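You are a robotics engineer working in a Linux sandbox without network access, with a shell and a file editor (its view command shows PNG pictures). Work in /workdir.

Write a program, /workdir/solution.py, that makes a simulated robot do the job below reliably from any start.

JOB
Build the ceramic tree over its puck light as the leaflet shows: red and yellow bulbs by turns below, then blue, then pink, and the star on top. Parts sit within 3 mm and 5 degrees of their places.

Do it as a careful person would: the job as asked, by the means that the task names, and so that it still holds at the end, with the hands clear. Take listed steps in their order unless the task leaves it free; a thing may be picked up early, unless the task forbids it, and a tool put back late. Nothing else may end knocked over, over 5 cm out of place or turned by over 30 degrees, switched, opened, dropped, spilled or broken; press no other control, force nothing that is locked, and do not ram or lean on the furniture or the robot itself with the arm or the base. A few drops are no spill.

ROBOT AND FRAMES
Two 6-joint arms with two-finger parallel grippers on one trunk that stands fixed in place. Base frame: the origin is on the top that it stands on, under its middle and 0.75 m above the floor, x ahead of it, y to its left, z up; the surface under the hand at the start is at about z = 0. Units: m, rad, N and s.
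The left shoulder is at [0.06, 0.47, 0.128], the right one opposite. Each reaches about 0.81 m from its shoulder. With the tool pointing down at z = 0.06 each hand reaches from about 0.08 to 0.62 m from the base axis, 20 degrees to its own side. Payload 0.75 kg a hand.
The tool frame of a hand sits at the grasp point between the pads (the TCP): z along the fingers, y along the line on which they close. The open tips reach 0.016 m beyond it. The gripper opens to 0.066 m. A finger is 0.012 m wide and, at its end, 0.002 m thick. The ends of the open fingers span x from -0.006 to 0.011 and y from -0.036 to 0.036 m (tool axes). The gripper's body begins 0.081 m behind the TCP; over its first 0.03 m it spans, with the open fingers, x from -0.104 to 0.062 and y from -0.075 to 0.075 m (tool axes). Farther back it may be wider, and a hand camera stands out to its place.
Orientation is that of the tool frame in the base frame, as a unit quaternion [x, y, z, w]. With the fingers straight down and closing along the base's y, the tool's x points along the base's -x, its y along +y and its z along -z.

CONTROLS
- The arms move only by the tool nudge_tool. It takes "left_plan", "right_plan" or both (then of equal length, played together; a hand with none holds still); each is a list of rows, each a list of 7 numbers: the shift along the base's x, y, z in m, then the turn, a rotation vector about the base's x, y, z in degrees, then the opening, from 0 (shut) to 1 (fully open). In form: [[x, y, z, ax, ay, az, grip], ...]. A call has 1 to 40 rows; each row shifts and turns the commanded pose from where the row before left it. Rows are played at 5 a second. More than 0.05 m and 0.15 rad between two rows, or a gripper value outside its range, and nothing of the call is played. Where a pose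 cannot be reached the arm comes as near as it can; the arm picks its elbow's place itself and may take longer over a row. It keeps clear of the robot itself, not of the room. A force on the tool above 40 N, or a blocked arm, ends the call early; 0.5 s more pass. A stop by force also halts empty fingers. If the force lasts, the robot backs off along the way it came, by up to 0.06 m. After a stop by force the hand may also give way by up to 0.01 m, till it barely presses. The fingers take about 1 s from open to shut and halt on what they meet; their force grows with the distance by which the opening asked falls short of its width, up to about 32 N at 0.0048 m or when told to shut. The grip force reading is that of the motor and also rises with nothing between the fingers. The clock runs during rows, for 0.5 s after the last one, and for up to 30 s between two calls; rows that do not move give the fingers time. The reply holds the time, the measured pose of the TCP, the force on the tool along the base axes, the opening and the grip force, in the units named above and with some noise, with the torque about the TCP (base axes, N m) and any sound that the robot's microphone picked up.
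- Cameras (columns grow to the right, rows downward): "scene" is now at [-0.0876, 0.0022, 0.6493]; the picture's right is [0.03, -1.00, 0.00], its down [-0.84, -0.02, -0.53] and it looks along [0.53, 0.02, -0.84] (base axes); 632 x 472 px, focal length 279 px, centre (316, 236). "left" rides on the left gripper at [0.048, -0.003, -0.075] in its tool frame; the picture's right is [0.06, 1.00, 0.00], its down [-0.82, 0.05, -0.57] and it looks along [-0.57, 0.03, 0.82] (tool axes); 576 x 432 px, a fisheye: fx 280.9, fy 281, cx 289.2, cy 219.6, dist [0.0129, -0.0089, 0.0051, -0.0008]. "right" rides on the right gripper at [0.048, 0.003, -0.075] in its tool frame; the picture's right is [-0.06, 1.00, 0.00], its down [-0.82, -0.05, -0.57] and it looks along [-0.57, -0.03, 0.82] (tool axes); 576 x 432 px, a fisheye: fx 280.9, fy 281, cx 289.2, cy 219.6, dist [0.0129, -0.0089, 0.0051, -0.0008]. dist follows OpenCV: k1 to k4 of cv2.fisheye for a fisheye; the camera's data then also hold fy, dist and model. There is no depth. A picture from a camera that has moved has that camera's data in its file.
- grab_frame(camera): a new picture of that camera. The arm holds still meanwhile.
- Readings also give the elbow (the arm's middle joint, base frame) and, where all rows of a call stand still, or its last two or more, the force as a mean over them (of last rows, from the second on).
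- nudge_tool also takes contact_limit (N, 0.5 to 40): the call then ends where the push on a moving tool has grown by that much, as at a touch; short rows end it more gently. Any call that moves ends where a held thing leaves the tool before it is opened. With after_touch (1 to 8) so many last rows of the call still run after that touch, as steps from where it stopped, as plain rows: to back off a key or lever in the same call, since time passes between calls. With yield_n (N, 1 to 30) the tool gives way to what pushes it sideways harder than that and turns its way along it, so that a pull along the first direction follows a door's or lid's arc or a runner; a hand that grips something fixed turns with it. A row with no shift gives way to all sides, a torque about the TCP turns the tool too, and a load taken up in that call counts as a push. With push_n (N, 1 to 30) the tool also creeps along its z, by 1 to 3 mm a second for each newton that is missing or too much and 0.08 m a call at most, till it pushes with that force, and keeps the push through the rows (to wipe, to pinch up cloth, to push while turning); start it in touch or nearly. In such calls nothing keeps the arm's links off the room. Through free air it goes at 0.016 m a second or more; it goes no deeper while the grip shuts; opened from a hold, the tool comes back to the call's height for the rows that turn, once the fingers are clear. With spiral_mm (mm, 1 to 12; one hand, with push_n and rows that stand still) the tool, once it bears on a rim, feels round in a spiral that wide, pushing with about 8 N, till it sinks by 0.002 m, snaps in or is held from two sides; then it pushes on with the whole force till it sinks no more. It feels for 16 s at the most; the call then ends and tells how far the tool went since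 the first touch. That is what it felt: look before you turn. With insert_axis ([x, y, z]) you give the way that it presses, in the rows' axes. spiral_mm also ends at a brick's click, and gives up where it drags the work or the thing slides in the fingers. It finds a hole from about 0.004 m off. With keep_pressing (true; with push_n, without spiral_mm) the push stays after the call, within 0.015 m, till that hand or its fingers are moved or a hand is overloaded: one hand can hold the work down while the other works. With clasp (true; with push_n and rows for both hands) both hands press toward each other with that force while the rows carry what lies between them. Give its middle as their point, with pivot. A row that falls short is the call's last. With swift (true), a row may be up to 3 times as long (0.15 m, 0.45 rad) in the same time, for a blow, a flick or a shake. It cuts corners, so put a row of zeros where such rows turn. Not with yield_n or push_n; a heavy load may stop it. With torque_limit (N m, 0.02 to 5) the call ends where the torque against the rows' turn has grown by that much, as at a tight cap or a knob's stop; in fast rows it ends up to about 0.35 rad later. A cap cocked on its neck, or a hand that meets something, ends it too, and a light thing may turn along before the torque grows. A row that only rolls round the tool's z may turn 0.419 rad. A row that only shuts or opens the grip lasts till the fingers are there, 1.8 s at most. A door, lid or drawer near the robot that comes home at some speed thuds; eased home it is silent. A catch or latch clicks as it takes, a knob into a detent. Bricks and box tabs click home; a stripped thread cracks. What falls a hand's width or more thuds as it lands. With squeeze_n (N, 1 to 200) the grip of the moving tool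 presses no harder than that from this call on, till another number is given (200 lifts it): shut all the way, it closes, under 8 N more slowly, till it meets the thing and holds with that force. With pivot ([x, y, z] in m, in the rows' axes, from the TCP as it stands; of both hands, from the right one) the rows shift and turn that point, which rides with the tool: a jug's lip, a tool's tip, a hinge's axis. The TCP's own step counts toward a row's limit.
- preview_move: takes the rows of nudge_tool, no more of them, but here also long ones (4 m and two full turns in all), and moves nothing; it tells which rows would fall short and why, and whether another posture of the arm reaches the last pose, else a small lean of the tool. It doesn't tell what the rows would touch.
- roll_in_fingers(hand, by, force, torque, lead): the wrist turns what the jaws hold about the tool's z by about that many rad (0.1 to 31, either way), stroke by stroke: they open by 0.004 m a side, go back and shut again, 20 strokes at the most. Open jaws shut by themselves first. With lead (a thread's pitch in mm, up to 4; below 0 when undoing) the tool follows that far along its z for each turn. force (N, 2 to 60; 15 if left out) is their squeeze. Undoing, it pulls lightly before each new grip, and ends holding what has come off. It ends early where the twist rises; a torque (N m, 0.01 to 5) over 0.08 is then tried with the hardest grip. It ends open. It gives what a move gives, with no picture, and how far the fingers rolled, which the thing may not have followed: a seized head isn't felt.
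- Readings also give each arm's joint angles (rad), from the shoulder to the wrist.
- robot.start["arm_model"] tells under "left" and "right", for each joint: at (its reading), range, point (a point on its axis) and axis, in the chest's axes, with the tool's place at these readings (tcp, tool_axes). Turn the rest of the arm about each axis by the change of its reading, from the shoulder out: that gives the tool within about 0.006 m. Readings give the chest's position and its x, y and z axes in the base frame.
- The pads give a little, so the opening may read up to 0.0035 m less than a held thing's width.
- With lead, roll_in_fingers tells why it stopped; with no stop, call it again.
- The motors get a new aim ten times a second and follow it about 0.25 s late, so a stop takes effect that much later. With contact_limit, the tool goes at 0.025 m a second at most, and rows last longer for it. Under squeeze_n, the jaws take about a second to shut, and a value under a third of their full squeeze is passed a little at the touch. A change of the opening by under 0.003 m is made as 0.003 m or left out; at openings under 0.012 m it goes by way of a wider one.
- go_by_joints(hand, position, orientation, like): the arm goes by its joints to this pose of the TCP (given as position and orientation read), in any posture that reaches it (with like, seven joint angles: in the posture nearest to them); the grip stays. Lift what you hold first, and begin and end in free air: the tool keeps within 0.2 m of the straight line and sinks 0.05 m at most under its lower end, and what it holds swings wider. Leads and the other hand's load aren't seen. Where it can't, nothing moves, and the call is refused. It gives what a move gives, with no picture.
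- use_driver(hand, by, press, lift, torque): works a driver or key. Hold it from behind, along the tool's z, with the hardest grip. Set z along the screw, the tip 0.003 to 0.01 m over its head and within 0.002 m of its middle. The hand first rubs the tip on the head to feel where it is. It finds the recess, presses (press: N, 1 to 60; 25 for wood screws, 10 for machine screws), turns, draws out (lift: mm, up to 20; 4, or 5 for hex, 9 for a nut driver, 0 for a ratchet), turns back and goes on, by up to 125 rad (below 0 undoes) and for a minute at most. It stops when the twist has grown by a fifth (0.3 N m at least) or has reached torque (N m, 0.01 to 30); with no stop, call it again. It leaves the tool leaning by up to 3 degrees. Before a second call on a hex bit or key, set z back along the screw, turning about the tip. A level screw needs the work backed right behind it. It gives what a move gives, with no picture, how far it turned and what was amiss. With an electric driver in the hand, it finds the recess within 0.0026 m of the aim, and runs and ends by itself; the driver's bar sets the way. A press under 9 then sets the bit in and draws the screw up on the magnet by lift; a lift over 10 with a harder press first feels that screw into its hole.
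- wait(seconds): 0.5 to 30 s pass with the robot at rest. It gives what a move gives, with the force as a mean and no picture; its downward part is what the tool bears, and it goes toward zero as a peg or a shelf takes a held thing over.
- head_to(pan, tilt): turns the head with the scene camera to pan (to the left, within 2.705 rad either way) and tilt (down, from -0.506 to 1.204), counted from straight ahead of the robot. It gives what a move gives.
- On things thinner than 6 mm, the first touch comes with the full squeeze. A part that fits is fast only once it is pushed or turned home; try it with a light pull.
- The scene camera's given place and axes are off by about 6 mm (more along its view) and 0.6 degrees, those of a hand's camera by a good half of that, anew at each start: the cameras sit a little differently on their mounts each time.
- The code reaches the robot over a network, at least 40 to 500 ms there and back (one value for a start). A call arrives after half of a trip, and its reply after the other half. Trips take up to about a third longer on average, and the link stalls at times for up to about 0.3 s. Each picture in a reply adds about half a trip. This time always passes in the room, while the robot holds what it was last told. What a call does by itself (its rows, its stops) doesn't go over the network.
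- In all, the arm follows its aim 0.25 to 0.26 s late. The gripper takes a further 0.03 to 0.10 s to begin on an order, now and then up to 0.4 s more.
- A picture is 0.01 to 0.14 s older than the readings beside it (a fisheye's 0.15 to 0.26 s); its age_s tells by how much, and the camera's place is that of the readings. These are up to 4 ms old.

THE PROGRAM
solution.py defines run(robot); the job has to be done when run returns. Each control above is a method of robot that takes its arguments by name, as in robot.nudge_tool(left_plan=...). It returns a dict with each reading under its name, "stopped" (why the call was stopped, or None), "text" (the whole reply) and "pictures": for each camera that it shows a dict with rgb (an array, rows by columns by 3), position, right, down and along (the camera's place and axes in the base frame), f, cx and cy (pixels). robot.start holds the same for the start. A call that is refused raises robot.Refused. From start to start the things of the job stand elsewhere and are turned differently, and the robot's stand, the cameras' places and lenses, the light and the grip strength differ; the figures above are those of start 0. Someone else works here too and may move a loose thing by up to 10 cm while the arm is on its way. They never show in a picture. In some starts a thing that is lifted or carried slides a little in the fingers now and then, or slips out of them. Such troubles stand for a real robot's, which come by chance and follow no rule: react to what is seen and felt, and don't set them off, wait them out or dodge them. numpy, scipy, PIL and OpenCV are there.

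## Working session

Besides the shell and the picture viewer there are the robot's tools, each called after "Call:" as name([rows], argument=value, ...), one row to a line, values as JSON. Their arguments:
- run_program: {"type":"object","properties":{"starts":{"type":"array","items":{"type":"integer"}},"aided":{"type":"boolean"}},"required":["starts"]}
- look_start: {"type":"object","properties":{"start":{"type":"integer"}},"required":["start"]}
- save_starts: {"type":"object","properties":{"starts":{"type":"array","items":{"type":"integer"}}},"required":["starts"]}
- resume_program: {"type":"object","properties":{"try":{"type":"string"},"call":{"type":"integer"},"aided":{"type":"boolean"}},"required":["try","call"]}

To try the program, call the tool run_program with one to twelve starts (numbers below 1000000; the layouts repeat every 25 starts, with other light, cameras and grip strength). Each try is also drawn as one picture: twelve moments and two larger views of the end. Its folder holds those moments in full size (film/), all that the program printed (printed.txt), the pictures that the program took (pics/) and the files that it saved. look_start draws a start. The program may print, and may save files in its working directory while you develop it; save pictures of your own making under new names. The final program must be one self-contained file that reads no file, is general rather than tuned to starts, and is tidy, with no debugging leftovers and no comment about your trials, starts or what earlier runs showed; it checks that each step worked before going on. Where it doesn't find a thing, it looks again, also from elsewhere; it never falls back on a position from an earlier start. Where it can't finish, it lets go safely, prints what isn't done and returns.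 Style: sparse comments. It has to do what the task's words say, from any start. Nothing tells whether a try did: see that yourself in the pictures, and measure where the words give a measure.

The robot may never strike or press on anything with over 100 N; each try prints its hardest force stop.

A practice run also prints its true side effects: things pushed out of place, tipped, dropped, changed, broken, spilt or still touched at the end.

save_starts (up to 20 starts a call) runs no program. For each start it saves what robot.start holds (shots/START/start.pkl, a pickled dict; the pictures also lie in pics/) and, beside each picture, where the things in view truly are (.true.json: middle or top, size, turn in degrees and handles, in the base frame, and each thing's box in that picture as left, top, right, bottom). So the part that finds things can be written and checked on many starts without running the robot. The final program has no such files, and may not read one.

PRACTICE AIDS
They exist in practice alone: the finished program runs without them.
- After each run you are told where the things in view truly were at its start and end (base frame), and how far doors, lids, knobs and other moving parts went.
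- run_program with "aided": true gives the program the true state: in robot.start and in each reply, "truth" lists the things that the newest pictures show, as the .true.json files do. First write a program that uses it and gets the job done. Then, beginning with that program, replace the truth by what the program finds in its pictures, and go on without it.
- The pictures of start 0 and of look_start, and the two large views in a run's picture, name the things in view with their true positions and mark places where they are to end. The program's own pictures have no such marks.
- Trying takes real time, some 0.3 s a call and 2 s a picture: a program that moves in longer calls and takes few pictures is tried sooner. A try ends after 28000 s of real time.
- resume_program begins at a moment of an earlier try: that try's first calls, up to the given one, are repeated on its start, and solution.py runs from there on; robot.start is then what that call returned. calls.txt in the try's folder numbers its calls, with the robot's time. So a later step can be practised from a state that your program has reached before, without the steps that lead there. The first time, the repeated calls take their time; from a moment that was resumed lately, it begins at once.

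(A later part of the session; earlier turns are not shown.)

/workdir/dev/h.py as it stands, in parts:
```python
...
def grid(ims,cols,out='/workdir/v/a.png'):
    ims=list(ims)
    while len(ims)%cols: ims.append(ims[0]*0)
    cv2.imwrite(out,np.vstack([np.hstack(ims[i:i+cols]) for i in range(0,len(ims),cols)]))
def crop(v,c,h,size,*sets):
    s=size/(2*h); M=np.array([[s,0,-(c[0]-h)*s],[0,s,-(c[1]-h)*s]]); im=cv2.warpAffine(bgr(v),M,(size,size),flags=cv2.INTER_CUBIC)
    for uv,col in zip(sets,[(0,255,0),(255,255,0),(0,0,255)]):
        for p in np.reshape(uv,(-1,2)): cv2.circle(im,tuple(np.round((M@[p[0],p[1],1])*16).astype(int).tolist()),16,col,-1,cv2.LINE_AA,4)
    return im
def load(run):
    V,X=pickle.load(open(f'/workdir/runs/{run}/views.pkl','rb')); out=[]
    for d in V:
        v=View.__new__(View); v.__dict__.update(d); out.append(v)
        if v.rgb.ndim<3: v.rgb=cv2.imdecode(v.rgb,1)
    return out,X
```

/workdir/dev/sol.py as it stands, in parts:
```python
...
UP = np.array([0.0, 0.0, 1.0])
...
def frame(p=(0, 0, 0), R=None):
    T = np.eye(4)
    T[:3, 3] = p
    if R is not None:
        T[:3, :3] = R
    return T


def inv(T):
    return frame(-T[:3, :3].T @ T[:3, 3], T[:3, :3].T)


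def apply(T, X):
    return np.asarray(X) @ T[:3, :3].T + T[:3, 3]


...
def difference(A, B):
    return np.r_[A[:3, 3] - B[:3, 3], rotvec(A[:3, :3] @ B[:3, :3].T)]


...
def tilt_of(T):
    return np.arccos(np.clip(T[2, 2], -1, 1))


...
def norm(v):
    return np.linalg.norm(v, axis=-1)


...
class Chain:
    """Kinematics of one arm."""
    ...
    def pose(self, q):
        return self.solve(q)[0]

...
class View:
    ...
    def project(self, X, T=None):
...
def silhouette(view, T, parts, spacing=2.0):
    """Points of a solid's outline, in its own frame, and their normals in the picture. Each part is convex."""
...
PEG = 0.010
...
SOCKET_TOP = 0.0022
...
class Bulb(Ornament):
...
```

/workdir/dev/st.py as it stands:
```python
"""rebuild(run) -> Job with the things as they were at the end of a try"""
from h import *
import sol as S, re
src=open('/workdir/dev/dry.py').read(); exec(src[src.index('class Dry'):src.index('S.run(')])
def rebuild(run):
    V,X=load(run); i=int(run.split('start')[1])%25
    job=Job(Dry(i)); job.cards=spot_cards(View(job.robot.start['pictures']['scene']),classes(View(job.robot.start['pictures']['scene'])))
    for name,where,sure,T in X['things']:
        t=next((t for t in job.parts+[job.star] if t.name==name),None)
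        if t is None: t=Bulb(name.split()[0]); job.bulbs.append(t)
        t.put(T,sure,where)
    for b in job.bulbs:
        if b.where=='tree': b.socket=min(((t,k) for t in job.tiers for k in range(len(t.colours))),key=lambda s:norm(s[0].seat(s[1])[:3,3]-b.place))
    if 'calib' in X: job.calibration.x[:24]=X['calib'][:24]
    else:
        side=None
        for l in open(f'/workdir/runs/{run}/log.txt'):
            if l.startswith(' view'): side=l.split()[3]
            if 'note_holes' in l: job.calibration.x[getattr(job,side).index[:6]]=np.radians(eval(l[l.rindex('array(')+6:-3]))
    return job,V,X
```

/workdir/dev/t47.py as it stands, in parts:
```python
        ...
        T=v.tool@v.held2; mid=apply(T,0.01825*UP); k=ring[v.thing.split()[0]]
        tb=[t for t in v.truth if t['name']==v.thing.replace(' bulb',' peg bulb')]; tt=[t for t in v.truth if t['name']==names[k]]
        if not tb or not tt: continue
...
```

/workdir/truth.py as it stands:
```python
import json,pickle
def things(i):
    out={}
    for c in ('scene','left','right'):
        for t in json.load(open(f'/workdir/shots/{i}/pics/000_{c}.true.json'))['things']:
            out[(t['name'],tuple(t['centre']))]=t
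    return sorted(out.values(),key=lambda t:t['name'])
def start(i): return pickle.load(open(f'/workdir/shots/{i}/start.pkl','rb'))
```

```bash
cd /workdir/dev; cat > t48.py <<'E'
from h import *
import glob,os,sys
ring={'red':0,'yellow':0,'blue':1,'pink':2}
for run in sys.argv[1:]:
    V,X=load(run); print(run)
    for n,v in enumerate(V):
        if getattr(v,'seen',None) is None or 'bulb' not in v.thing: continue
        T=v.tool@v.held2; mid=apply(T,0.01825*UP); k=ring[v.thing.split()[0]]
        tb=[t for t in v.truth if t['name']==v.thing.replace(' bulb',' peg bulb')]
        if not tb: continue
        tb=min(tb,key=lambda t:norm(t['centre']-mid))
        if norm(tb['centre']-mid)>0.02 or tb['tilt']>30: continue
        m=[m for m in X['moves'] if m['time']<=v.time and m['side']==v.side][-1]
        print(n,v.thing[:3],'bulb err',np.round((mid-tb['centre'])*1000,1),'seat z err %.1f'%((v.seen[2,3]+0.01825-[0.059,0.115,0.163][k])*1000),'reach %.0f'%(norm(v.tool[:2,3]-[0.06,-0.47])*1000),'pitch %.0f'%(180-np.degrees(tilt_of(v.tool))),'q',np.round(v.q,2), 'way',np.sign(m['q']-m['q0'])[1:3])
E
python3 t48.py 020_start5 020_start6 020_start10
```

```text
020_start5
36 red bulb err [0.4 5.5 0.4] seat z err 0.4 reach 563 pitch 0 q [ 0.82  0.85  0.65  0.02  1.68 -2.09] way [ 1. -1.]
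39 yel bulb err [-1.3  5.2  1.3] seat z err 0.5 reach 600 pitch 10 q [ 0.93  0.86  0.66  0.03  1.48 -0.09] way [ 1. -1.]
42 red bulb err [-1.6  4.8  1.1] seat z err 0.7 reach 561 pitch 1 q [1.06 0.84 0.68 0.01 1.67 2.22] way [ 1. -1.]
45 yel bulb err [0.7 3.7 1.2] seat z err 0.7 reach 488 pitch 0 q [ 0.8   0.5   1.28  0.01  1.4  -1.17] way [ 1. -1.]
48 red bulb err [-0.1  2.4  1.5] seat z err 1.0 reach 446 pitch 0 q [ 0.94  0.36  1.51  0.01  1.31 -0.07] way [ 1. -1.]
51 yel bulb err [-1.3  3.2  0.6] seat z err 1.0 reach 488 pitch 1 q [1.07 0.5  1.28 0.02 1.4  1.32] way [ 1. -1.]
65 blu bulb err [ 0.1  3.2 -0.3] seat z err 0.2 reach 471 pitch 0 q [ 0.89  0.4   1.25  0.02  1.53 -0.41] way [ 1. -1.]
68 blu bulb err [-1.8  4.8  0.4] seat z err -0.2 reach 573 pitch 10 q [ 0.93  0.72  0.73 -0.02  1.56  0.25] way [ 1. -1.]
69 blu bulb err [-1.1  5.5  0.8] seat z err -0.2 reach 575 pitch 10 q [ 0.93  0.73  0.71 -0.02  1.57  0.24] way [ 1. -1.]
72 blu bulb err [-1.2  4.1  0.5] seat z err 0.1 reach 552 pitch 10 q [ 0.97  0.67  0.8   0.16  1.61 -0.95] way [ 1. -1.]
75 blu bulb err [ 0.2  5.2 -0.5] seat z err -0.1 reach 525 pitch 0 q [ 0.84  0.63  0.86  0.02  1.68 -1.72] way [ 1. -1.]
78 blu bulb err [-1.2  3.4  0.6] seat z err 0.3 reach 489 pitch 1 q [1.01 0.48 1.13 0.02 1.57 0.96] way [ 1. -1.]
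93 pin bulb err [-1.7  5.   2.8] seat z err -0.6 reach 538 pitch 10 q [ 1.02  0.69  0.62  0.07  1.65 -0.15] way [-1. -1.]
94 pin bulb err [-2.   4.8  2.8] seat z err -0.6 reach 539 pitch 10 q [ 1.02  0.7   0.59  0.07  1.67 -0.15] way [ 1. -1.]
100 pin bulb err [-0.7  3.4  0.9] seat z err -0.7 reach 486 pitch 0 q [ 0.93  0.46  1.    0.02  1.71 -0.07] way [ 1. -1.]
020_start6
33 red bulb err [11.4 -0.2  0.9] seat z err 0.5 reach 538 pitch 10 q [ 1.11  0.61  1.1   0.1   1.37 -1.  ] way [ 1. -1.]
36 yel bulb err [12.4 -0.7  0.5] seat z err 0.2 reach 574 pitch 10 q [ 1.03  0.71  0.93 -0.02  1.37 -0.12] way [ 1. -1.]
39 red bulb err [12.5 -0.9  0.8] seat z err 0.2 reach 535 pitch 0 q [ 0.91  0.69  0.94 -0.04  1.55 -2.11] way [ 1. -1.]
42 yel bulb err [11.2  0.2  0.6] seat z err 0.8 reach 462 pitch 0 q [ 1.18  0.41  1.43 -0.04  1.35  1.29] way [ 1. -1.]
45 red bulb err [ 9.7 -1.1  0.8] seat z err 0.8 reach 420 pitch 0 q [ 1.04  0.28  1.64 -0.04  1.27 -0.1 ] way [ 1. -1.]
48 yel bulb err [10.6 -1.4  0.8] seat z err 0.5 reach 460 pitch 0 q [ 0.9   0.4   1.45 -0.04  1.34 -1.16] way [ 1. -1.]
61 blu bulb err [11.7 -0.5  0.2] seat z err 0.2 reach 551 pitch 10 q [ 1.02  0.6   0.96 -0.08  1.45  0.24] way [ 1. -1.]
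64 blu bulb err [12.8  0.2  0.4] seat z err 0.3 reach 531 pitch 0 q [ 1.13  0.67  0.8  -0.04  1.71 -0.92] way [ 1. -1.]
67 blu bulb err [11.1 -1.5  0.8] seat z err -0.0 reach 501 pitch 0 q [ 0.93  0.52  1.06 -0.04  1.6  -1.75] way [ 1. -1.]
70 blu bulb err [11.1 -0.6  0.6] seat z err 0.2 reach 464 pitch 0 q [ 1.12  0.38  1.29 -0.04  1.51  0.95] way [ 1. -1.]
73 blu bulb err [10.8 -1.   0.8] seat z err -0.1 reach 448 pitch 0 q [ 0.99  0.32  1.38 -0.03  1.48 -0.44] way [ 1. -1.]
106 pin bulb err [12.  -1.   1.3] seat z err -0.1 reach 414 pitch 42 q [ 0.93 -0.21  2.07  0.27  0.62  2.69] way [-1. -1.]
107 pin bulb err [11.1 -0.9  2.1] seat z err -0.1 reach 448 pitch 45 q [ 0.95 -0.14  1.92  0.25  0.65  2.74] way [-1. -1.]
108 pin bulb err [10.7 -0.7  2.5] seat z err -0.1 reach 449 pitch 48 q [ 0.8  -0.08  1.9   0.72  0.81  2.04] way [ 1. -1.]
109 pin bulb err [11.6 -0.7  3. ] seat z err -0.1 reach 449 pitch 48 q [ 0.8  -0.08  1.93  0.74  0.78  2.  ] way [-1. -1.]
115 pin bulb err [12.6  0.9  0.9] seat z err 0.2 reach 509 pitch 1 q [ 1.09  0.58  0.79 -0.03  1.81  2.04] way [ 1. -1.]
020_start10
33 red bulb err [-2.9 -3.7  0.4] seat z err 0.2 reach 527 pitch 0 q [ 0.93  0.64  1.03 -0.    1.42 -2.15] way [ 1. -1.]
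36 yel bulb err [-3.7 -3.1  0.1] seat z err 0.0 reach 567 pitch 10 q [ 1.05  0.68  0.99  0.01  1.26 -0.15] way [ 1. -1.]
39 red bulb err [-3.  -2.8  0.2] seat z err 0.1 reach 531 pitch 0 q [ 1.19  0.67  0.99 -0.    1.44 -0.95] way [ 1. -1.]
42 yel bulb err [-4.5 -1.8  1. ] seat z err 0.4 reach 454 pitch 0 q [ 1.19  0.38  1.47 -0.    1.25  1.29] way [ 1. -1.]
45 red bulb err [-4.7 -3.6  1.2] seat z err 0.6 reach 409 pitch 1 q [ 1.05  0.24  1.69 -0.01  1.17 -0.1 ] way [ 1. -1.]
48 yel bulb err [-4.8 -4.2  0.2] seat z err 0.5 reach 450 pitch 0 q [ 0.91  0.37  1.49 -0.01  1.24 -1.19] way [ 1. -1.]
61 blu bulb err [-3.5 -2.9  0.9] seat z err -0.4 reach 545 pitch 0 q [ 1.02  0.75  0.66 -0.01  1.68  0.18] way [ 1. -1.]
62 blu bulb err [-3.6 -3.1  3.2] seat z err -0.4 reach 549 pitch 1 q [ 1.02  0.77  0.6  -0.    1.71  0.18] way [ 1. -1.]
65 blu bulb err [-3.3 -2.1  0.5] seat z err -0.5 reach 521 pitch 1 q [ 1.15  0.63  0.9  -0.02  1.58 -0.93] way [ 1. -1.]
68 blu bulb err [-4.2 -3.4  0.3] seat z err -0.3 reach 489 pitch 0 q [ 0.94  0.47  1.14  0.    1.48 -1.73] way [ 1. -1.]
71 blu bulb err [-4.8 -1.9  0.7] seat z err -0.3 reach 458 pitch 1 q [ 1.14  0.35  1.32 -0.02  1.42  0.98] way [ 1. -1.]
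74 blu bulb err [-5.2 -3.5  0.6] seat z err -0.2 reach 438 pitch 0 q [ 1.01  0.28  1.43 -0.01  1.38 -0.4 ] way [ 1. -1.]
87 pin bulb err [-3.8 -1.7  1.6] seat z err 0.9 reach 505 pitch 0 q [ 1.11  0.56  0.85 -0.    1.69  2.15] way [ 1. -1.]
90 pin bulb err [-4.1 -3.1  0.7] seat z err 0.9 reach 503 pitch 0 q [ 0.99  0.55  0.87 -0.01  1.68 -2.05] way [ 1. -1.]
```

```bash
cd /workdir; cat src/b_calib.py | sed -n 1,100p
```

```text
# ---------------------------------------------------------------- calibration

# Straight edges of a fingertip in the tool frame, y counted from half the opening.
FINGER_EDGES = np.array([[[14.85, 15.99, -16.3], [9.49, 3.96, 10.9]],
                         [[4.08, -0.02, 16.0], [-0.02, -0.03, 16.0]],
                         [[-2.25, 0.20, 13.6], [-12.28, 2.98, -14.0]]]) * MM


def locate_camera(picture, nominal, opening):
    """The hand camera's true place in the tool frame, as a change of the nominal one."""
    view = View(picture)
    grey = np.minimum(view.rgb.mean(2, dtype=np.float32), 200)
    points, along = [], []
    for side in (1, -1):
        for (a, b), n in zip((FINGER_EDGES + [0, opening / 2, 0]) * [1, side, 1], (14, 6, 14)):
            points.append(np.linspace(a, b, n))
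            along.append(np.tile(side * (b - a), (n, 1)))
    points, along = np.vstack(points), np.vstack(along)

    def outline(x):
        T = nudged(nominal, x)
        uv = view.project(points, T)
        d = unit(view.project(points + along * MM, T) - uv)
        return uv, np.c_[-d[:, 1], d[:, 0]]

    sight = unit(TIP * UP - nominal[:3, 3])
    shifts = np.mgrid[-39:40:3, -39:40:3].reshape(2, -1).T
    dark, best = np.minimum(grey, 130), (-np.inf, None)
    for nearer in np.arange(-14, 15, 2) * MM:
        uv, normals = outline(np.r_[sight * nearer, 0, 0, 0])
        uv = uv + shifts[:, None]
        score = (sample(dark, uv + 3 * normals) - sample(dark, uv - 3 * normals)).mean(1)
        if score.max() > best[0]:
            aside = nominal[:3, :2] @ (shifts[score.argmax()] / view.focal) * (0.1 - nearer)
            best = score.max(), np.r_[sight * nearer - aside, 0, 0, 0]
    x, H, share = fit_outline(grey, outline, best[1], [6 * MM] * 3 + [0.25 * DEG] * 3, (8, 5, 3, 3), 15)
    return (x, H) if share > 0.7 else None


class Body:
    """A thing with holes; its pose is estimated together with the calibration."""

    def __init__(self, calibration, T, sigma):
        self.calibration, self.origin = calibration, T
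        self.index = calibration.extend(sigma)

    @property
    def T(self):
        return nudged(self.origin, self.calibration.x[self.index])


class Calibration:
    """Least squares over every sighting: joint offsets, camera mounts and the poses of bodies."""
    JOINT_SIGMA = np.array([1.2, 0.6, 0.8, 3.0, 2.5, 1.2]) * DEG
    MOUNT_SIGMA = np.array([4 * MM] * 3 + [0.25 * DEG] * 3)
    POSE_NOISE = np.array([0.25 * MM] * 3 + [0.07 * DEG] * 3)
    PIXEL_NOISE = 0.25

    def __init__(self):
        self.x, self.sigma = np.zeros(0), np.zeros(0)
        self.priors, self.sightings = [], []
        self.covariance = np.zeros((0, 0))

    def extend(self, sigma):
        n = len(self.x)
        self.x, self.sigma = np.r_[self.x, np.zeros(len(sigma))], np.r_[self.sigma, sigma]
        grown = np.diag(self.sigma ** 2)
        grown[:n, :n] = self.covariance
        self.covariance = grown
        return np.arange(n, len(self.x))

    def _linearise(self, s):
        arm, view, x = s['arm'], s['view'], self.x
        tool, J, _ = arm.chain.solve(s['q'] + x[arm.index[:6]])
        camera = tool @ nudged(arm.nominal_mount, x[arm.index[6:]])
        X = np.vstack([apply(body.T, points) for body, points in s['parts']])
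        uv = view.project(X, camera)
        by_point = derivative(lambda d: view.project(X + d, camera), np.zeros(3), uv)

        def by_motion(about, rows=slice(None)):
            turn = np.cross((X[rows] - about)[:, None], by_point[rows])
            return np.concatenate([by_point[rows], turn], -1).reshape(-1, 6)

        by_camera = -by_motion(camera[:3, 3])
        blocks = [-by_motion(tool[:3, 3]) @ J, by_camera @ np.kron(np.eye(2), tool[:3, :3])]
        first = 0
        for body, points in s['parts']:
            block = np.zeros((uv.size, 6))
            block[2 * first:2 * (first + len(points))] = by_motion(body.T[:3, 3], slice(first, first + len(points)))
            blocks.append(block)
            first += len(points)
        noise = (by_camera * self.POSE_NOISE ** 2) @ by_camera.T + self.PIXEL_NOISE ** 2 * np.eye(uv.size)
        whiten = np.linalg.inv(np.linalg.cholesky(noise))
        s['index'] = np.concatenate([arm.index] + [body.index for body, _ in s['parts']])
        s['J'], s['r'] = whiten @ np.hstack(blocks), whiten @ (s['uv'] - uv).ravel()
        s['at'] = x[s['index']].copy()

    def _solve(self):
        for _ in range(8):
```

```bash
cd /workdir/dev; ls ../runs/020_start10/pics | head -5; cat ../runs/020_start10/pics/$(ls ../runs/020_start10/pics | grep json | sed -n 9p); cat > t49.py <<'E'
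from st import *
import glob,json
for run in sys.argv[1:]:
    job,V,X=rebuild(run)
    F=[f for f in sorted(glob.glob(f'/workdir/runs/{run}/pics/*.json')) if 'scene' not in f and 'true' not in f]
    F=F[len(F)-len(V):]; print(run,len(F),len(V))
    D=[]
    for n,(f,v) in enumerate(zip(F,V)):
        j=json.load(open(f)); arm=getattr(job,v.side); assert v.side in f
        P=np.array(j['position']); D.append((v.side,arm.chain.pose(v.q),P))
    for side in ('left','right'):
        L=np.array([apply(inv(T),P) for s,T,P in D if s==side]); m=np.median(L,0)
        for n,(s,T,P) in enumerate(D):
            e=(P-apply(T,m))*1000
            if s==side and norm(e)>0.7: print(n,side,V[n].tag,np.round(e,1),np.round(V[n].q,2))
E
python3 t49.py 020_start10 020_start5 020_start6
```

```text
000_left.json
000_left.png
000_right.json
000_right.png
000_scene.json
{"position": [0.2659, 0.0069, 0.1919], "right": [0.8486, 0.5264, -0.0529], "down": [0.4084, -0.588, 0.6982], "along": [0.3364, -0.6141, -0.7139], "f": 280.9, "cx": 289.2, "cy": 219.6, "fy": 281.0, "dist": [0.0129, -0.0089, 0.0051, -0.0008], "model": "fisheye", "age_s": 0.23}020_start10 110 110
7 right look_at/study [-0.7  0.3 -0. ] [ 1.23  0.32  1.44  0.17  1.3  -1.34]
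8 right look_at/study [ 0.1 -0.8  0.1] [ 1.41  0.32  1.44 -0.18  1.3   1.34]
9 right look_at/study [-0.1 -0.7  0.2] [ 1.32 -0.07  2.05  0.    0.58 -0.02]
13 right look_at/survey_rack [-0.7  0.4 -0. ] [ 0.73 -0.33  2.22 -0.01  1.21 -1.38]
14 right look_at/survey_rack [-0.4 -1.2 -0.1] [ 0.85 -0.12  2.03 -0.    1.2   1.33]
15 right look_at/survey_rack [-0.6 -0.8  0.2] [ 0.57 -0.4   2.45 -0.32  0.8   0.88]
16 right look_at/inspect [-0.1 -0.7 -0. ] [ 0.17 -0.23  2.25 -0.01  1.09  0.31]
31 right look_at/fit_tier [-0.2 -0.7 -0.1] [ 1.13  0.41  1.13 -0.17  1.52  1.27]
33 right aim/lower [-1.2  0.  -0.2] [ 0.93  0.64  1.03 -0.    1.42 -2.15]
34 right install/fit_ornament [-1.3 -0.3 -0. ] [ 0.91  0.68  0.96  0.03  1.48 -2.17]
40 right install/fit_ornament [-0.7  0.2 -0.3] [ 1.18  0.68  0.95 -0.    1.47 -0.95]
42 right aim/lower [-0.1 -0.9  0. ] [ 1.19  0.38  1.47 -0.    1.25  1.29]
43 right install/fit_ornament [-0.  -0.6  0.4] [ 1.21  0.37  1.47 -0.02  1.26  1.32]
48 right aim/lower [-0.7  0.2 -0.2] [ 0.91  0.37  1.49 -0.01  1.24 -1.19]
49 right install/fit_ornament [-0.8  0.3 -0.2] [ 0.89  0.36  1.5   0.02  1.24 -1.21]
51 right look_at/fit_bulbs [-0.4 -0.8 -0. ] [ 1.2   0.18  1.47 -0.28  1.21  0.88]
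58 right look_at/fit_tier [-0.5  0.3 -0.3] [ 0.97  0.43  0.96  0.17  1.66 -1.31]
59 right look_at/fit_tier [-0.3 -1.   0.4] [ 1.13  0.42  0.97 -0.18  1.65  1.25]
62 right aim/lower [-0.   0.1 -1.3] [ 1.02  0.77  0.6  -0.    1.71  0.18]
65 right aim/lower [-0.6  0.5 -0.1] [ 1.15  0.63  0.9  -0.02  1.58 -0.93]
66 right install/fit_ornament [-0.6  0.5 -0.7] [ 1.15  0.61  0.86 -0.02  1.62 -0.94]
68 right aim/lower [-1.1  0.3  0.1] [ 0.94  0.47  1.14  0.    1.48 -1.73]
69 right install/fit_ornament [-1.   0.1 -0.1] [ 0.94  0.48  1.12  0.01  1.5  -1.74]
71 right aim/lower [-0.  -0.9 -0.1] [ 1.14  0.35  1.32 -0.02  1.42  0.98]
72 right install/fit_ornament [-0.  -0.8 -0. ] [ 1.15  0.34  1.33 -0.03  1.42  0.99]
77 right look_at/fit_bulbs [-0.2 -0.7  0.1] [ 1.21  0.19  1.3  -0.27  1.38  0.83]
85 right look_at/fit_tier [-0.3 -1.   1. ] [ 1.13  0.49  0.73 -0.18  1.83  1.21]
87 right aim/lower [-0.7 -1.  -0.2] [ 1.11  0.56  0.85 -0.    1.69  2.15]
88 right install/fit_ornament [-0.5 -1.5 -0.1] [ 1.12  0.55  0.8  -0.02  1.74  2.15]
90 right aim/lower [-1.1 -0.   0.1] [ 0.99  0.55  0.87 -0.01  1.68 -2.05]
91 right install/fit_ornament [-1.2 -0.1  0.1] [ 0.98  0.55  0.81  0.02  1.73 -2.07]
97 right look_at/fit_bulbs [-0.3 -0.7  0.1] [ 1.21  0.23  1.07 -0.27  1.57  0.78]
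98 right look_at/<genexpr> [-0.1 -0.8  0.1] [ 1.05  0.49  0.84 -0.13  1.63  0.69]
101 right look_at/<genexpr> [-0.2 -0.4  0.5] [ 1.07  0.47  0.88  0.06  1.59 -0.39]
020_start5 111 111
4 left look_at/study [-0.2 -0.4 -3. ] [ 1.05  0.85  0.58  0.05  1.52 -0.02]
95 left install/fit_ornament [-0.  -0.2 -1. ] [ 1.02  0.71  0.55  0.07  1.69 -0.14]
12 right look_at/study [-1.   0.6  0. ] [ 0.32  0.28  1.49 -0.16  1.36  1.36]
13 right look_at/study [-0.8 -0.  -0.2] [ 0.23 -0.1   2.09  0.02  0.66  0.  ]
18 right look_at/survey_rack [-0.8  0.2  0.2] [0.69 0.   1.89 0.02 1.29 1.38]
33 right look_at/fit_tier [0.5 0.6 0. ] [ 0.85  0.56  0.88  0.18  1.7  -1.26]
34 right look_at/fit_tier [-0.8  0.3 -0.2] [ 1.02  0.55  0.9  -0.16  1.68  1.31]
36 right aim/lower [-0.   0.7 -0.3] [ 0.82  0.85  0.65  0.02  1.68 -2.09]
37 right install/fit_ornament [-0.1  0.9 -0. ] [ 0.81  0.88  0.59  0.03  1.72 -2.1 ]
42 right aim/lower [-1.   0.4 -0. ] [1.06 0.84 0.68 0.01 1.67 2.22]
43 right install/fit_ornament [-0.7  0.4  0.1] [1.06 0.86 0.61 0.01 1.71 2.23]
45 right aim/lower [0.5 0.9 0.1] [ 0.8   0.5   1.28  0.01  1.4  -1.17]
46 right install/fit_ornament [0.3 0.6 0.3] [ 0.79  0.47  1.32  0.04  1.39 -1.16]
47 right approach/pick [-0.5  0.5 -0.2] [ 0.57 -0.15  2.3   0.01  1.04 -0.01]
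62 right look_at/fit_tier [ 0.2  0.7 -0. ] [ 0.86  0.61  0.64  0.18  1.87 -1.23]
73 right install/fit_ornament [ 0.2  0.7 -0.3] [ 0.97  0.67  0.76  0.17  1.64 -0.95]
75 right aim/lower [0.2 0.8 0.4] [ 0.84  0.63  0.86  0.02  1.68 -1.72]
76 right install/fit_ornament [ 0.1  0.9 -0.3] [ 0.82  0.66  0.78  0.03  1.74 -1.74]
81 right look_at/fit_bulbs [-0.7 -0.   0.2] [ 1.08  0.32  1.11 -0.25  1.52  0.86]
90 right look_at/fit_tier [-1.   0.4 -0.1] [ 1.21  0.52  0.79 -0.52  1.79  1.39]
97 right aim/lower [-0.3  0.4 -1.8] [ 0.94  0.69  0.6  -0.15  1.81  1.15]
100 right aim/lower [ 0.5  0.7 -0.5] [ 0.93  0.46  1.    0.02  1.71 -0.07]
104 right look_at/fit_bulbs [-0.7 -0.  -0.2] [ 1.08  0.37  0.86 -0.24  1.71  0.81]
109 right look_at/fit_bulbs [ 0.2  0.1 -0.8] [ 0.79  0.37  0.86  0.27  1.71 -0.76]
020_start6 133 133
7 right look_at/study [ 0.6 -0.4 -0.2] [ 0.59  0.45  1.24  0.13  1.45 -1.33]
10 right look_at/study [ 0.4 -0.3  0.5] [ 1.03  0.34  1.47 -0.04  1.2   0.  ]
11 right look_at/study [ 0.6 -0.7  0.3] [ 0.88  0.4   1.43  0.3   1.25 -1.3 ]
14 right look_at/survey_rack [ 0.7  0.5 -0. ] [ 0.83 -0.11  2.02 -0.04  1.28  1.36]
19 right look_at/inspect [ 0.8 -0.  -0.1] [ 1.61 -0.18  2.19 -0.04  1.17  0.  ]
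30 right look_at/fit_tier [ 0.8 -0.2  0.2] [ 0.95  0.44  1.06  0.12  1.64 -1.3 ]
33 right aim/lower [ 0.7 -0.5  0.1] [ 1.11  0.61  1.1   0.1   1.37 -1.  ]
39 right aim/lower [ 0.8 -0.3  0.3] [ 0.91  0.69  0.94 -0.04  1.55 -2.11]
40 right install/fit_ornament [0.9 0.  0.1] [ 0.9   0.72  0.88 -0.01  1.6  -2.12]
50 right look_at/fit_bulbs [ 0.7 -0.5 -0.3] [ 0.88  0.22  1.42  0.23  1.32 -0.91]
64 right aim/lower [ 0.7 -0.2  0. ] [ 1.13  0.67  0.8  -0.04  1.71 -0.92]
66 right approach/pick [ 0.6 -0.3  0.2] [ 0.54 -0.06  2.19 -0.05  1.05 -1.06]
67 right aim/lower [ 1.1  0.4 -0.3] [ 0.93  0.52  1.06 -0.04  1.6  -1.75]
68 right install/fit_ornament [ 0.8 -0.3 -0. ] [ 0.92  0.54  1.02 -0.03  1.63 -1.76]
83 right look_at/fit_tier [ 0.6 -0.4  0.1] [ 0.97  0.47  0.74  0.1   1.86 -0.89]
92 right aim/lower [ 0.5 -0.6 -0. ] [ 0.78 -0.08  2.02  0.96  0.71  1.78]
96 right aim/lower [ 0.4 -0.6 -0.7] [ 0.87 -0.16  2.16  1.35  0.39  1.58]
97 right aim/lower [ 0.6 -0.8 -0.6] [ 0.72 -0.03  2.21  1.71  0.78  1.03]
109 right aim/lower [ 0.5 -0.3 -0.4] [ 0.8  -0.08  1.93  0.74  0.78  2.  ]
110 right install/fit_ornament [ 0.6 -0.4 -0.1] [ 0.8  -0.07  1.98  0.85  0.73  1.89]
116 right install/fit_ornament [ 0.8  0.6 -0. ] [ 1.1   0.64  0.65 -0.06  1.9   2.11]
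117 right look_at/fit_bulbs [ 0.5 -0.5 -0.2] [ 0.88  0.28  1.01  0.22  1.67 -0.8 ]
118 right look_at/<genexpr> [ 0.6 -0.4  0.3] [ 1.03  0.56  0.72  0.08  1.77 -0.72]
```

```bash
cd /workdir/dev; cat > t50.py <<'E'
from h import *
for i in (1,6,22):
    st,L,R,fr=pickle.load(open(f'/workdir/runs/007_start{i}/cal.pkl','rb'))
    if i==1: print(st['arm_model']['right'], st['chest position'], st['chest axes'], R[0].keys())
    ch=Chain(st['arm_model']['right'],np.array(st['chest position'],float))
    for e in R[:12]:
        r=e['r']; q=np.array(r['right_joint angles']); T=ch.pose(q[Chain.JOINTS]); U=frame(r['right_position'],Rotation.from_quat(r['right_orientation']).as_matrix())
        d=difference(U,T); print(i,np.round(q,2),np.round(d[:3]*1000,1),np.round(T[:3,:3].T@d[:3]*1000,1),np.round(d[3:]*1000,1),np.round(apply(inv(U),np.array(e['pic']['position']))*1000,1))
E
python3 t50.py
```

```text
{'at': [0.56514, -0.11205, 0.0, 1.48562, 0.00105, 1.77709, 0.56339], 'range': [[-3.05433, 3.05433], [-1.81514, 1.22173], [0.0, 0.0], [0.03491, 3.10669], [-3.05433, 3.05433], [-1.8326, 2.19911], [-3.05433, 3.05433]], 'point': [[0.06, -0.47, -0.048], [0.06, -0.47, 0.0], [0.06, -0.47, 0.0], [0.0817, -0.4563, 0.3048], [0.2473, -0.3512, 0.344], [0.3301, -0.2987, 0.3636], [0.3292, -0.2991, 0.2588]], 'axis': [[0.0, 0.0, 1.0], [-0.5355, 0.8445, 0.0], [0.0, 0.0, 0.0], [-0.5355, 0.8445, 0.0], [0.8282, 0.5252, 0.1958], [-0.5357, 0.8444, 0.0011], [-0.0084, -0.004, -1.0]], 'slides': [False, False, False, False, False, False, False], 'tcp': [0.3285, -0.2995, 0.1638], 'tool_axes': [[-1.0, -0.0012, 0.0076], [-0.0012, 1.0, -0.004], [-0.0076, -0.004, -1.0]]} [-0.0, 0.0, 0.128] [[1.0, -0.0002, 0.0], [0.0002, 1.0, 0.0], [0.0, 0.0, 1.0]] dict_keys(['tag', 'pic', 'r', 'cmd', 'truth'])
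1 [ 0.71 -0.29  0.    2.08  0.01  1.38 -0.01] [-0.  -0.3  0.2] [ 0.2 -0.2 -0.2] [-1.6  0.5 -1. ] [ 48.8   2.7 -73.3]
1 [ 0.63 -0.16  0.    2.18  0.01  1.14 -1.14] [ 0.1  0.1 -0. ] [-0.  -0.1  0. ] [-0.3 -1.2  1.5] [ 48.5   3.4 -73.1]
1 [ 0.64 -0.16  0.    2.12  0.01  1.21 -1.82] [-0.2 -0.  -0.4] [-0.1  0.2  0.4] [ 0.8  0.4 -0.3] [ 48.    3.6 -73.5]
1 [ 0.44 -0.5   0.    2.48  0.27  0.92 -0.79] [ 0.1 -0.1 -0.1] [ 0.1 -0.1  0.1] [-0.9 -0.7 -1.7] [ 49.2   2.9 -73.6]
1 [ 0.76 -0.33  0.    2.   -0.    1.47  0.91] [-0.2 -0.   0.1] [ 0.2 -0.  -0.1] [0.4 1.3 1.1] [ 48.4   2.3 -73.4]
1 [ 0.79 -0.14  0.    2.15 -0.01  1.13  1.82] [ 0.2 -0.1 -0.1] [-0.2  0.1  0.1] [-0.8  0.7 -0.8] [ 47.9   2.1 -73.5]
1 [ 0.64 -0.06  0.    1.99  0.08  1.45  0.25] [ 0.  -0.3  0. ] [ 0.1 -0.3 -0. ] [-2.3 -1.4  0.2] [ 48.2   2.5 -73.3]
1 [ 0.69 -0.22  0.    2.26  0.01  1.12 -0.21] [ 0.1 -0.4 -0.1] [ 0.2 -0.3  0.1] [-2.1  0.7 -0.5] [ 48.9   3.  -73.1]
1 [0.8  0.73 0.   0.68 0.01 1.77 0.02] [-0.1  0.3  0.8] [-0.1  0.3 -0.8] [0.8 0.2 0.8] [ 48.9   3.1 -72.8]
1 [ 0.76  0.69  0.    0.96  0.01  1.53 -1.08] [-0.4  0.2  0.2] [-0.3  0.3 -0.2] [1.  0.3 0.1] [ 48.5   3.2 -73.5]
1 [ 0.74  0.78  0.    0.7   0.01  1.69 -1.79] [ 0.3 -0.1  0. ] [ 0.3 -0.1 -0. ] [ 0.8 -2.1 -0. ] [ 48.3   3.5 -73.3]
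1 [ 0.69  0.37  0.    1.52  0.19  0.99 -0.54] [ 0.5 -0.5  0.1] [ 0.2 -0.7 -0.2] [-0.7 -0.8 -2.1] [ 48.9   3.  -73.4]
6 [ 0.72 -0.3   0.    2.08  0.01  1.38 -0.01] [-0.3 -0.  -0.2] [0.2 0.2 0.2] [-0.7  1.1  1.1] [ 47.5   2.4 -73.5]
6 [ 0.64 -0.17  0.    2.18  0.01  1.13 -1.14] [-0.4  0.4 -0.4] [-0.5  0.3  0.4] [ 0.2  1.3 -0.2] [ 48.    2.3 -73.8]
6 [ 0.64 -0.17  0.    2.13  0.01  1.2  -1.82] [-0.2 -0.3 -0. ] [-0.   0.4  0.1] [-1.3  2.2  0. ] [ 48.3   2.5 -73.4]
6 [ 0.44 -0.51  0.    2.49  0.28  0.91 -0.79] [-0.  -0.3 -0.6] [ 0.5 -0.1  0.5] [-3.2  0.9 -1.6] [ 48.1   2.2 -73.5]
6 [ 0.76 -0.34  0.    2.01 -0.    1.46  0.91] [0.1 0.2 0.5] [-0.1  0.2 -0.5] [-0.  -2.3 -0.9] [ 47.3   3.  -73.8]
6 [ 0.79 -0.14  0.    2.16 -0.01  1.12  1.82] [ 0.1  0.1 -0. ] [0.  0.2 0. ] [-0.2  0.3 -0.6] [ 47.7   3.1 -73.4]
6 [ 0.65 -0.06  0.    2.    0.07  1.45  0.26] [-0.4  0.1  0.1] [0.3 0.2 0. ] [ 1.2  0.7 -0.5] [ 47.1   2.9 -74. ]
6 [ 0.7  -0.22  0.    2.26  0.01  1.12 -0.2 ] [-0.1  0.2 -0.1] [-0.1  0.2  0.1] [ 0.3 -0.5  2. ] [ 47.6   2.5 -73.9]
6 [0.69 0.44 0.   1.17 0.01 1.57 0.02] [-0.1 -0.1 -0.5] [0.1 0.  0.6] [0.3 2.5 0.2] [ 47.5   2.6 -73.6]
6 [ 0.64  0.43  0.    1.37  0.01  1.36 -1.08] [ 0.2  0.2 -0.3] [-0.2 -0.2  0.3] [-0.  -0.3 -1.3] [ 47.8   2.5 -73.6]
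6 [ 0.62  0.49  0.    1.21  0.    1.47 -1.79] [-0.3 -0.1  0.3] [-0.2  0.3 -0.3] [ 0.4 -0.6 -1.2] [ 48.2   2.3 -73.7]
6 [ 0.55  0.18  0.    1.79  0.21  0.9  -0.57] [-0.4  0.4  0.3] [-0.2  0.6 -0.2] [ 0.5 -1.1 -0.2] [ 47.8   2.4 -73.7]
22 [ 0.71 -0.3   0.    2.08  0.01  1.38 -0.02] [ 0.1 -0.2  0. ] [ 0.1 -0.2 -0. ] [-0.9  0.9 -1.4] [ 47.    2.7 -73.4]
22 [ 0.63 -0.17  0.    2.17  0.02  1.15 -1.15] [0.3 0.2 0.2] [-0.1 -0.3 -0.2] [-0.1 -0.3 -0.6] [ 48.1   1.9 -73.2]
22 [ 0.64 -0.17  0.    2.12  0.02  1.22 -1.83] [ 0.5 -0.1  0.4] [ 0.4 -0.2 -0.4] [-0.7 -0.5 -0.2] [ 48.5   2.4 -73.1]
22 [ 0.42 -0.52  0.    2.49  0.29  0.93 -0.81] [ 0.3 -0.2 -0.1] [ 0.1 -0.3  0.1] [-0.1 -0.8  0.7] [ 47.8   2.3 -73.4]
22 [ 0.76 -0.34  0.    2.   -0.    1.47  0.91] [ 0.1 -0.   0. ] [-0.1  0.  -0. ] [-0.8 -2.6  1.4] [ 47.2   3.3 -73.5]
22 [ 0.79 -0.15  0.    2.15 -0.01  1.13  1.82] [-0.4 -0.1 -0.4] [ 0.1 -0.4  0.4] [-2.6  1.4  1.9] [ 47.8   3.5 -73.4]
22 [ 0.64 -0.06  0.    1.99  0.08  1.46  0.25] [-0.2 -0.  -0.1] [0.1 0.1 0.1] [-2.  -0.2  1.7] [ 47.2   2.6 -73.6]
22 [ 0.69 -0.22  0.    2.25  0.02  1.13 -0.21] [-0.2  0.2  0.3] [ 0.   0.3 -0.3] [ 1.8 -0.6  0. ] [ 47.3   2.7 -73.3]
22 [0.81 0.72 0.   0.69 0.01 1.76 0.01] [ 0.1 -0.   0. ] [-0. -0. -0.] [ 0.9 -0.   1.2] [ 47.3   2.9 -73.4]
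22 [ 0.77  0.7   0.    0.96  0.02  1.53 -1.09] [-0.1 -0.2 -0.1] [0.1 0.2 0.1] [-0.5 -0.9  0. ] [ 47.7   2.2 -73.2]
22 [ 0.75  0.78  0.    0.69  0.01  1.7  -1.79] [ 0.3 -0.2 -0.5] [ 0.4 -0.1  0.5] [ 0.1 -0.6 -0.7] [ 48.3   2.4 -73.4]
22 [ 0.69  0.36  0.    1.52  0.2   0.98 -0.55] [-0.7  0.1 -0.7] [0.4 0.7 0.6] [-1.1  3.4  0.5] [ 48.    2.3 -73.2]
```

```bash
cd /workdir/dev; cat > t41.py <<'E'
from h import *
st,L,R,fr=pickle.load(open(f'/workdir/runs/007_start1/cal.pkl','rb')); print(R[0]['r'].keys(), R[0]['r'].get('text'))
ims=[]
for run,ns in (('020_start6',(106,107,108,109)),('020_start9',(67,)),('020_start21',(44,)),('020_start3',(39,))):
  V,X=load(run)
  for n in ns:
    v=V[n]; b=Bulb('pink')
    if getattr(v,'held2',None) is None: print(run,[i for i,v in enumerate(V) if getattr(v,'held2',None) is not None]); continue
    T=v.tool@v.held2
    pts,_=silhouette(v,T,b.parts)
    ims.append(crop(v,v.project(apply(T,0.008*UP)),70,400,v.project(apply(T,pts)),[v.project(apply(v.seen,(PEG-SOCKET_TOP)*UP))] if v.seen is not None else [],v.project(T[:3,3])))
    print(n,apply(T,0.01825*UP)*1000,T[:3,2],v.seen[:3,3]*1000); 
    for t in v.truth:
        if t['centre'][2]>0.17 or 'small' in t['name']: print('    ',t)
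grid(ims,4)
E
python3 t41.py
```

```text
dict_keys(['stopped', 'time', 'left_position', 'left_orientation', 'left_wrist_force', 'left_mean force', 'left_wrist_torque', 'left_gripper_width', 'left_gripper_force', 'left_joint angles', 'left_elbow', 'right_position', 'right_orientation', 'right_wrist_force', 'right_mean force', 'right_wrist_torque', 'right_gripper_width', 'right_gripper_force', 'right_joint angles', 'right_elbow', "right joints allow a turn about the tool's z of", 'chest position', 'chest axes', 'head pan, tilt', 'truth']) None
106 [ 292.012 -113.965  191.318] [0.02  0.038 0.999] [305.368 -80.256 144.667]
     {'name': 'small tree tier', 'centre': [0.307, -0.042, 0.174], 'size': [0.083, 0.078, 0.068], 'yaw': 33.0, 'tilt': 0, 'foot_top_z': [0.14, 0.208]}
     {'name': 'pink peg bulb', 'centre': [0.28, -0.113, 0.19], 'size': [0.013, 0.013, 0.037], 'yaw': -8.0, 'tilt': 1, 'foot_top_z': [0.172, 0.209]}
107 [306.105 -81.881 223.057] [0.026 0.051 0.998] [305.748 -80.512 144.665]
     {'name': 'small tree tier', 'centre': [0.307, -0.042, 0.174], 'size': [0.083, 0.078, 0.068], 'yaw': 32.0, 'tilt': 0, 'foot_top_z': [0.14, 0.208]}
     {'name': 'pink peg bulb', 'centre': [0.295, -0.081, 0.221], 'size': [0.013, 0.013, 0.037], 'yaw': -8.0, 'tilt': 2, 'foot_top_z': [0.202, 0.239]}
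108 [305.712 -81.719 220.544] [0.002 0.001 1.   ] [305.253 -79.87  144.669]
     {'name': 'small tree tier', 'centre': [0.307, -0.042, 0.174], 'size': [0.083, 0.078, 0.068], 'yaw': 32.0, 'tilt': 0, 'foot_top_z': [0.14, 0.208]}
     {'name': 'pink peg bulb', 'centre': [0.295, -0.081, 0.218], 'size': [0.013, 0.013, 0.037], 'yaw': 10.0, 'tilt': 2, 'foot_top_z': [0.199, 0.237]}
109 [305.642 -82.719 212.036] [0.003 0.032 0.999] [305.354 -79.747 144.669]
     {'name': 'small tree tier', 'centre': [0.307, -0.041, 0.174], 'size': [0.083, 0.078, 0.068], 'yaw': 32.0, 'tilt': 0, 'foot_top_z': [0.14, 0.208]}
     {'name': 'pink peg bulb', 'centre': [0.294, -0.082, 0.209], 'size': [0.013, 0.013, 0.037], 'yaw': 9.0, 'tilt': 2, 'foot_top_z': [0.19, 0.227]}
67 [389.78  -95.106 142.069] [-0.024  0.024  0.999] [361.774 -78.98   96.928]
     {'name': 'small tree tier', 'centre': [-0.003, -0.293, 0.034], 'size': [0.083, 0.078, 0.068], 'yaw': 138.0, 'tilt': 0, 'foot_top_z': [0.0, 0.068]}
44 [ 352.046 -122.384   98.043] [-0.012  0.015  1.   ] [ 350.654 -122.609   41.367]
     {'name': 'small tree tier', 'centre': [0.455, -0.149, 0.034], 'size': [0.083, 0.078, 0.068], 'yaw': -109.0, 'tilt': 0, 'foot_top_z': [0.0, 0.068]}
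39 [245.248  31.303  90.964] [-0.008  0.001  1.   ] [275.47   17.423  41.496]
     {'name': 'small tree tier', 'centre': [0.463, -0.141, 0.034], 'size': [0.083, 0.078, 0.068], 'yaw': 72.0, 'tilt': 0, 'foot_top_z': [0.0, 0.068]}
```

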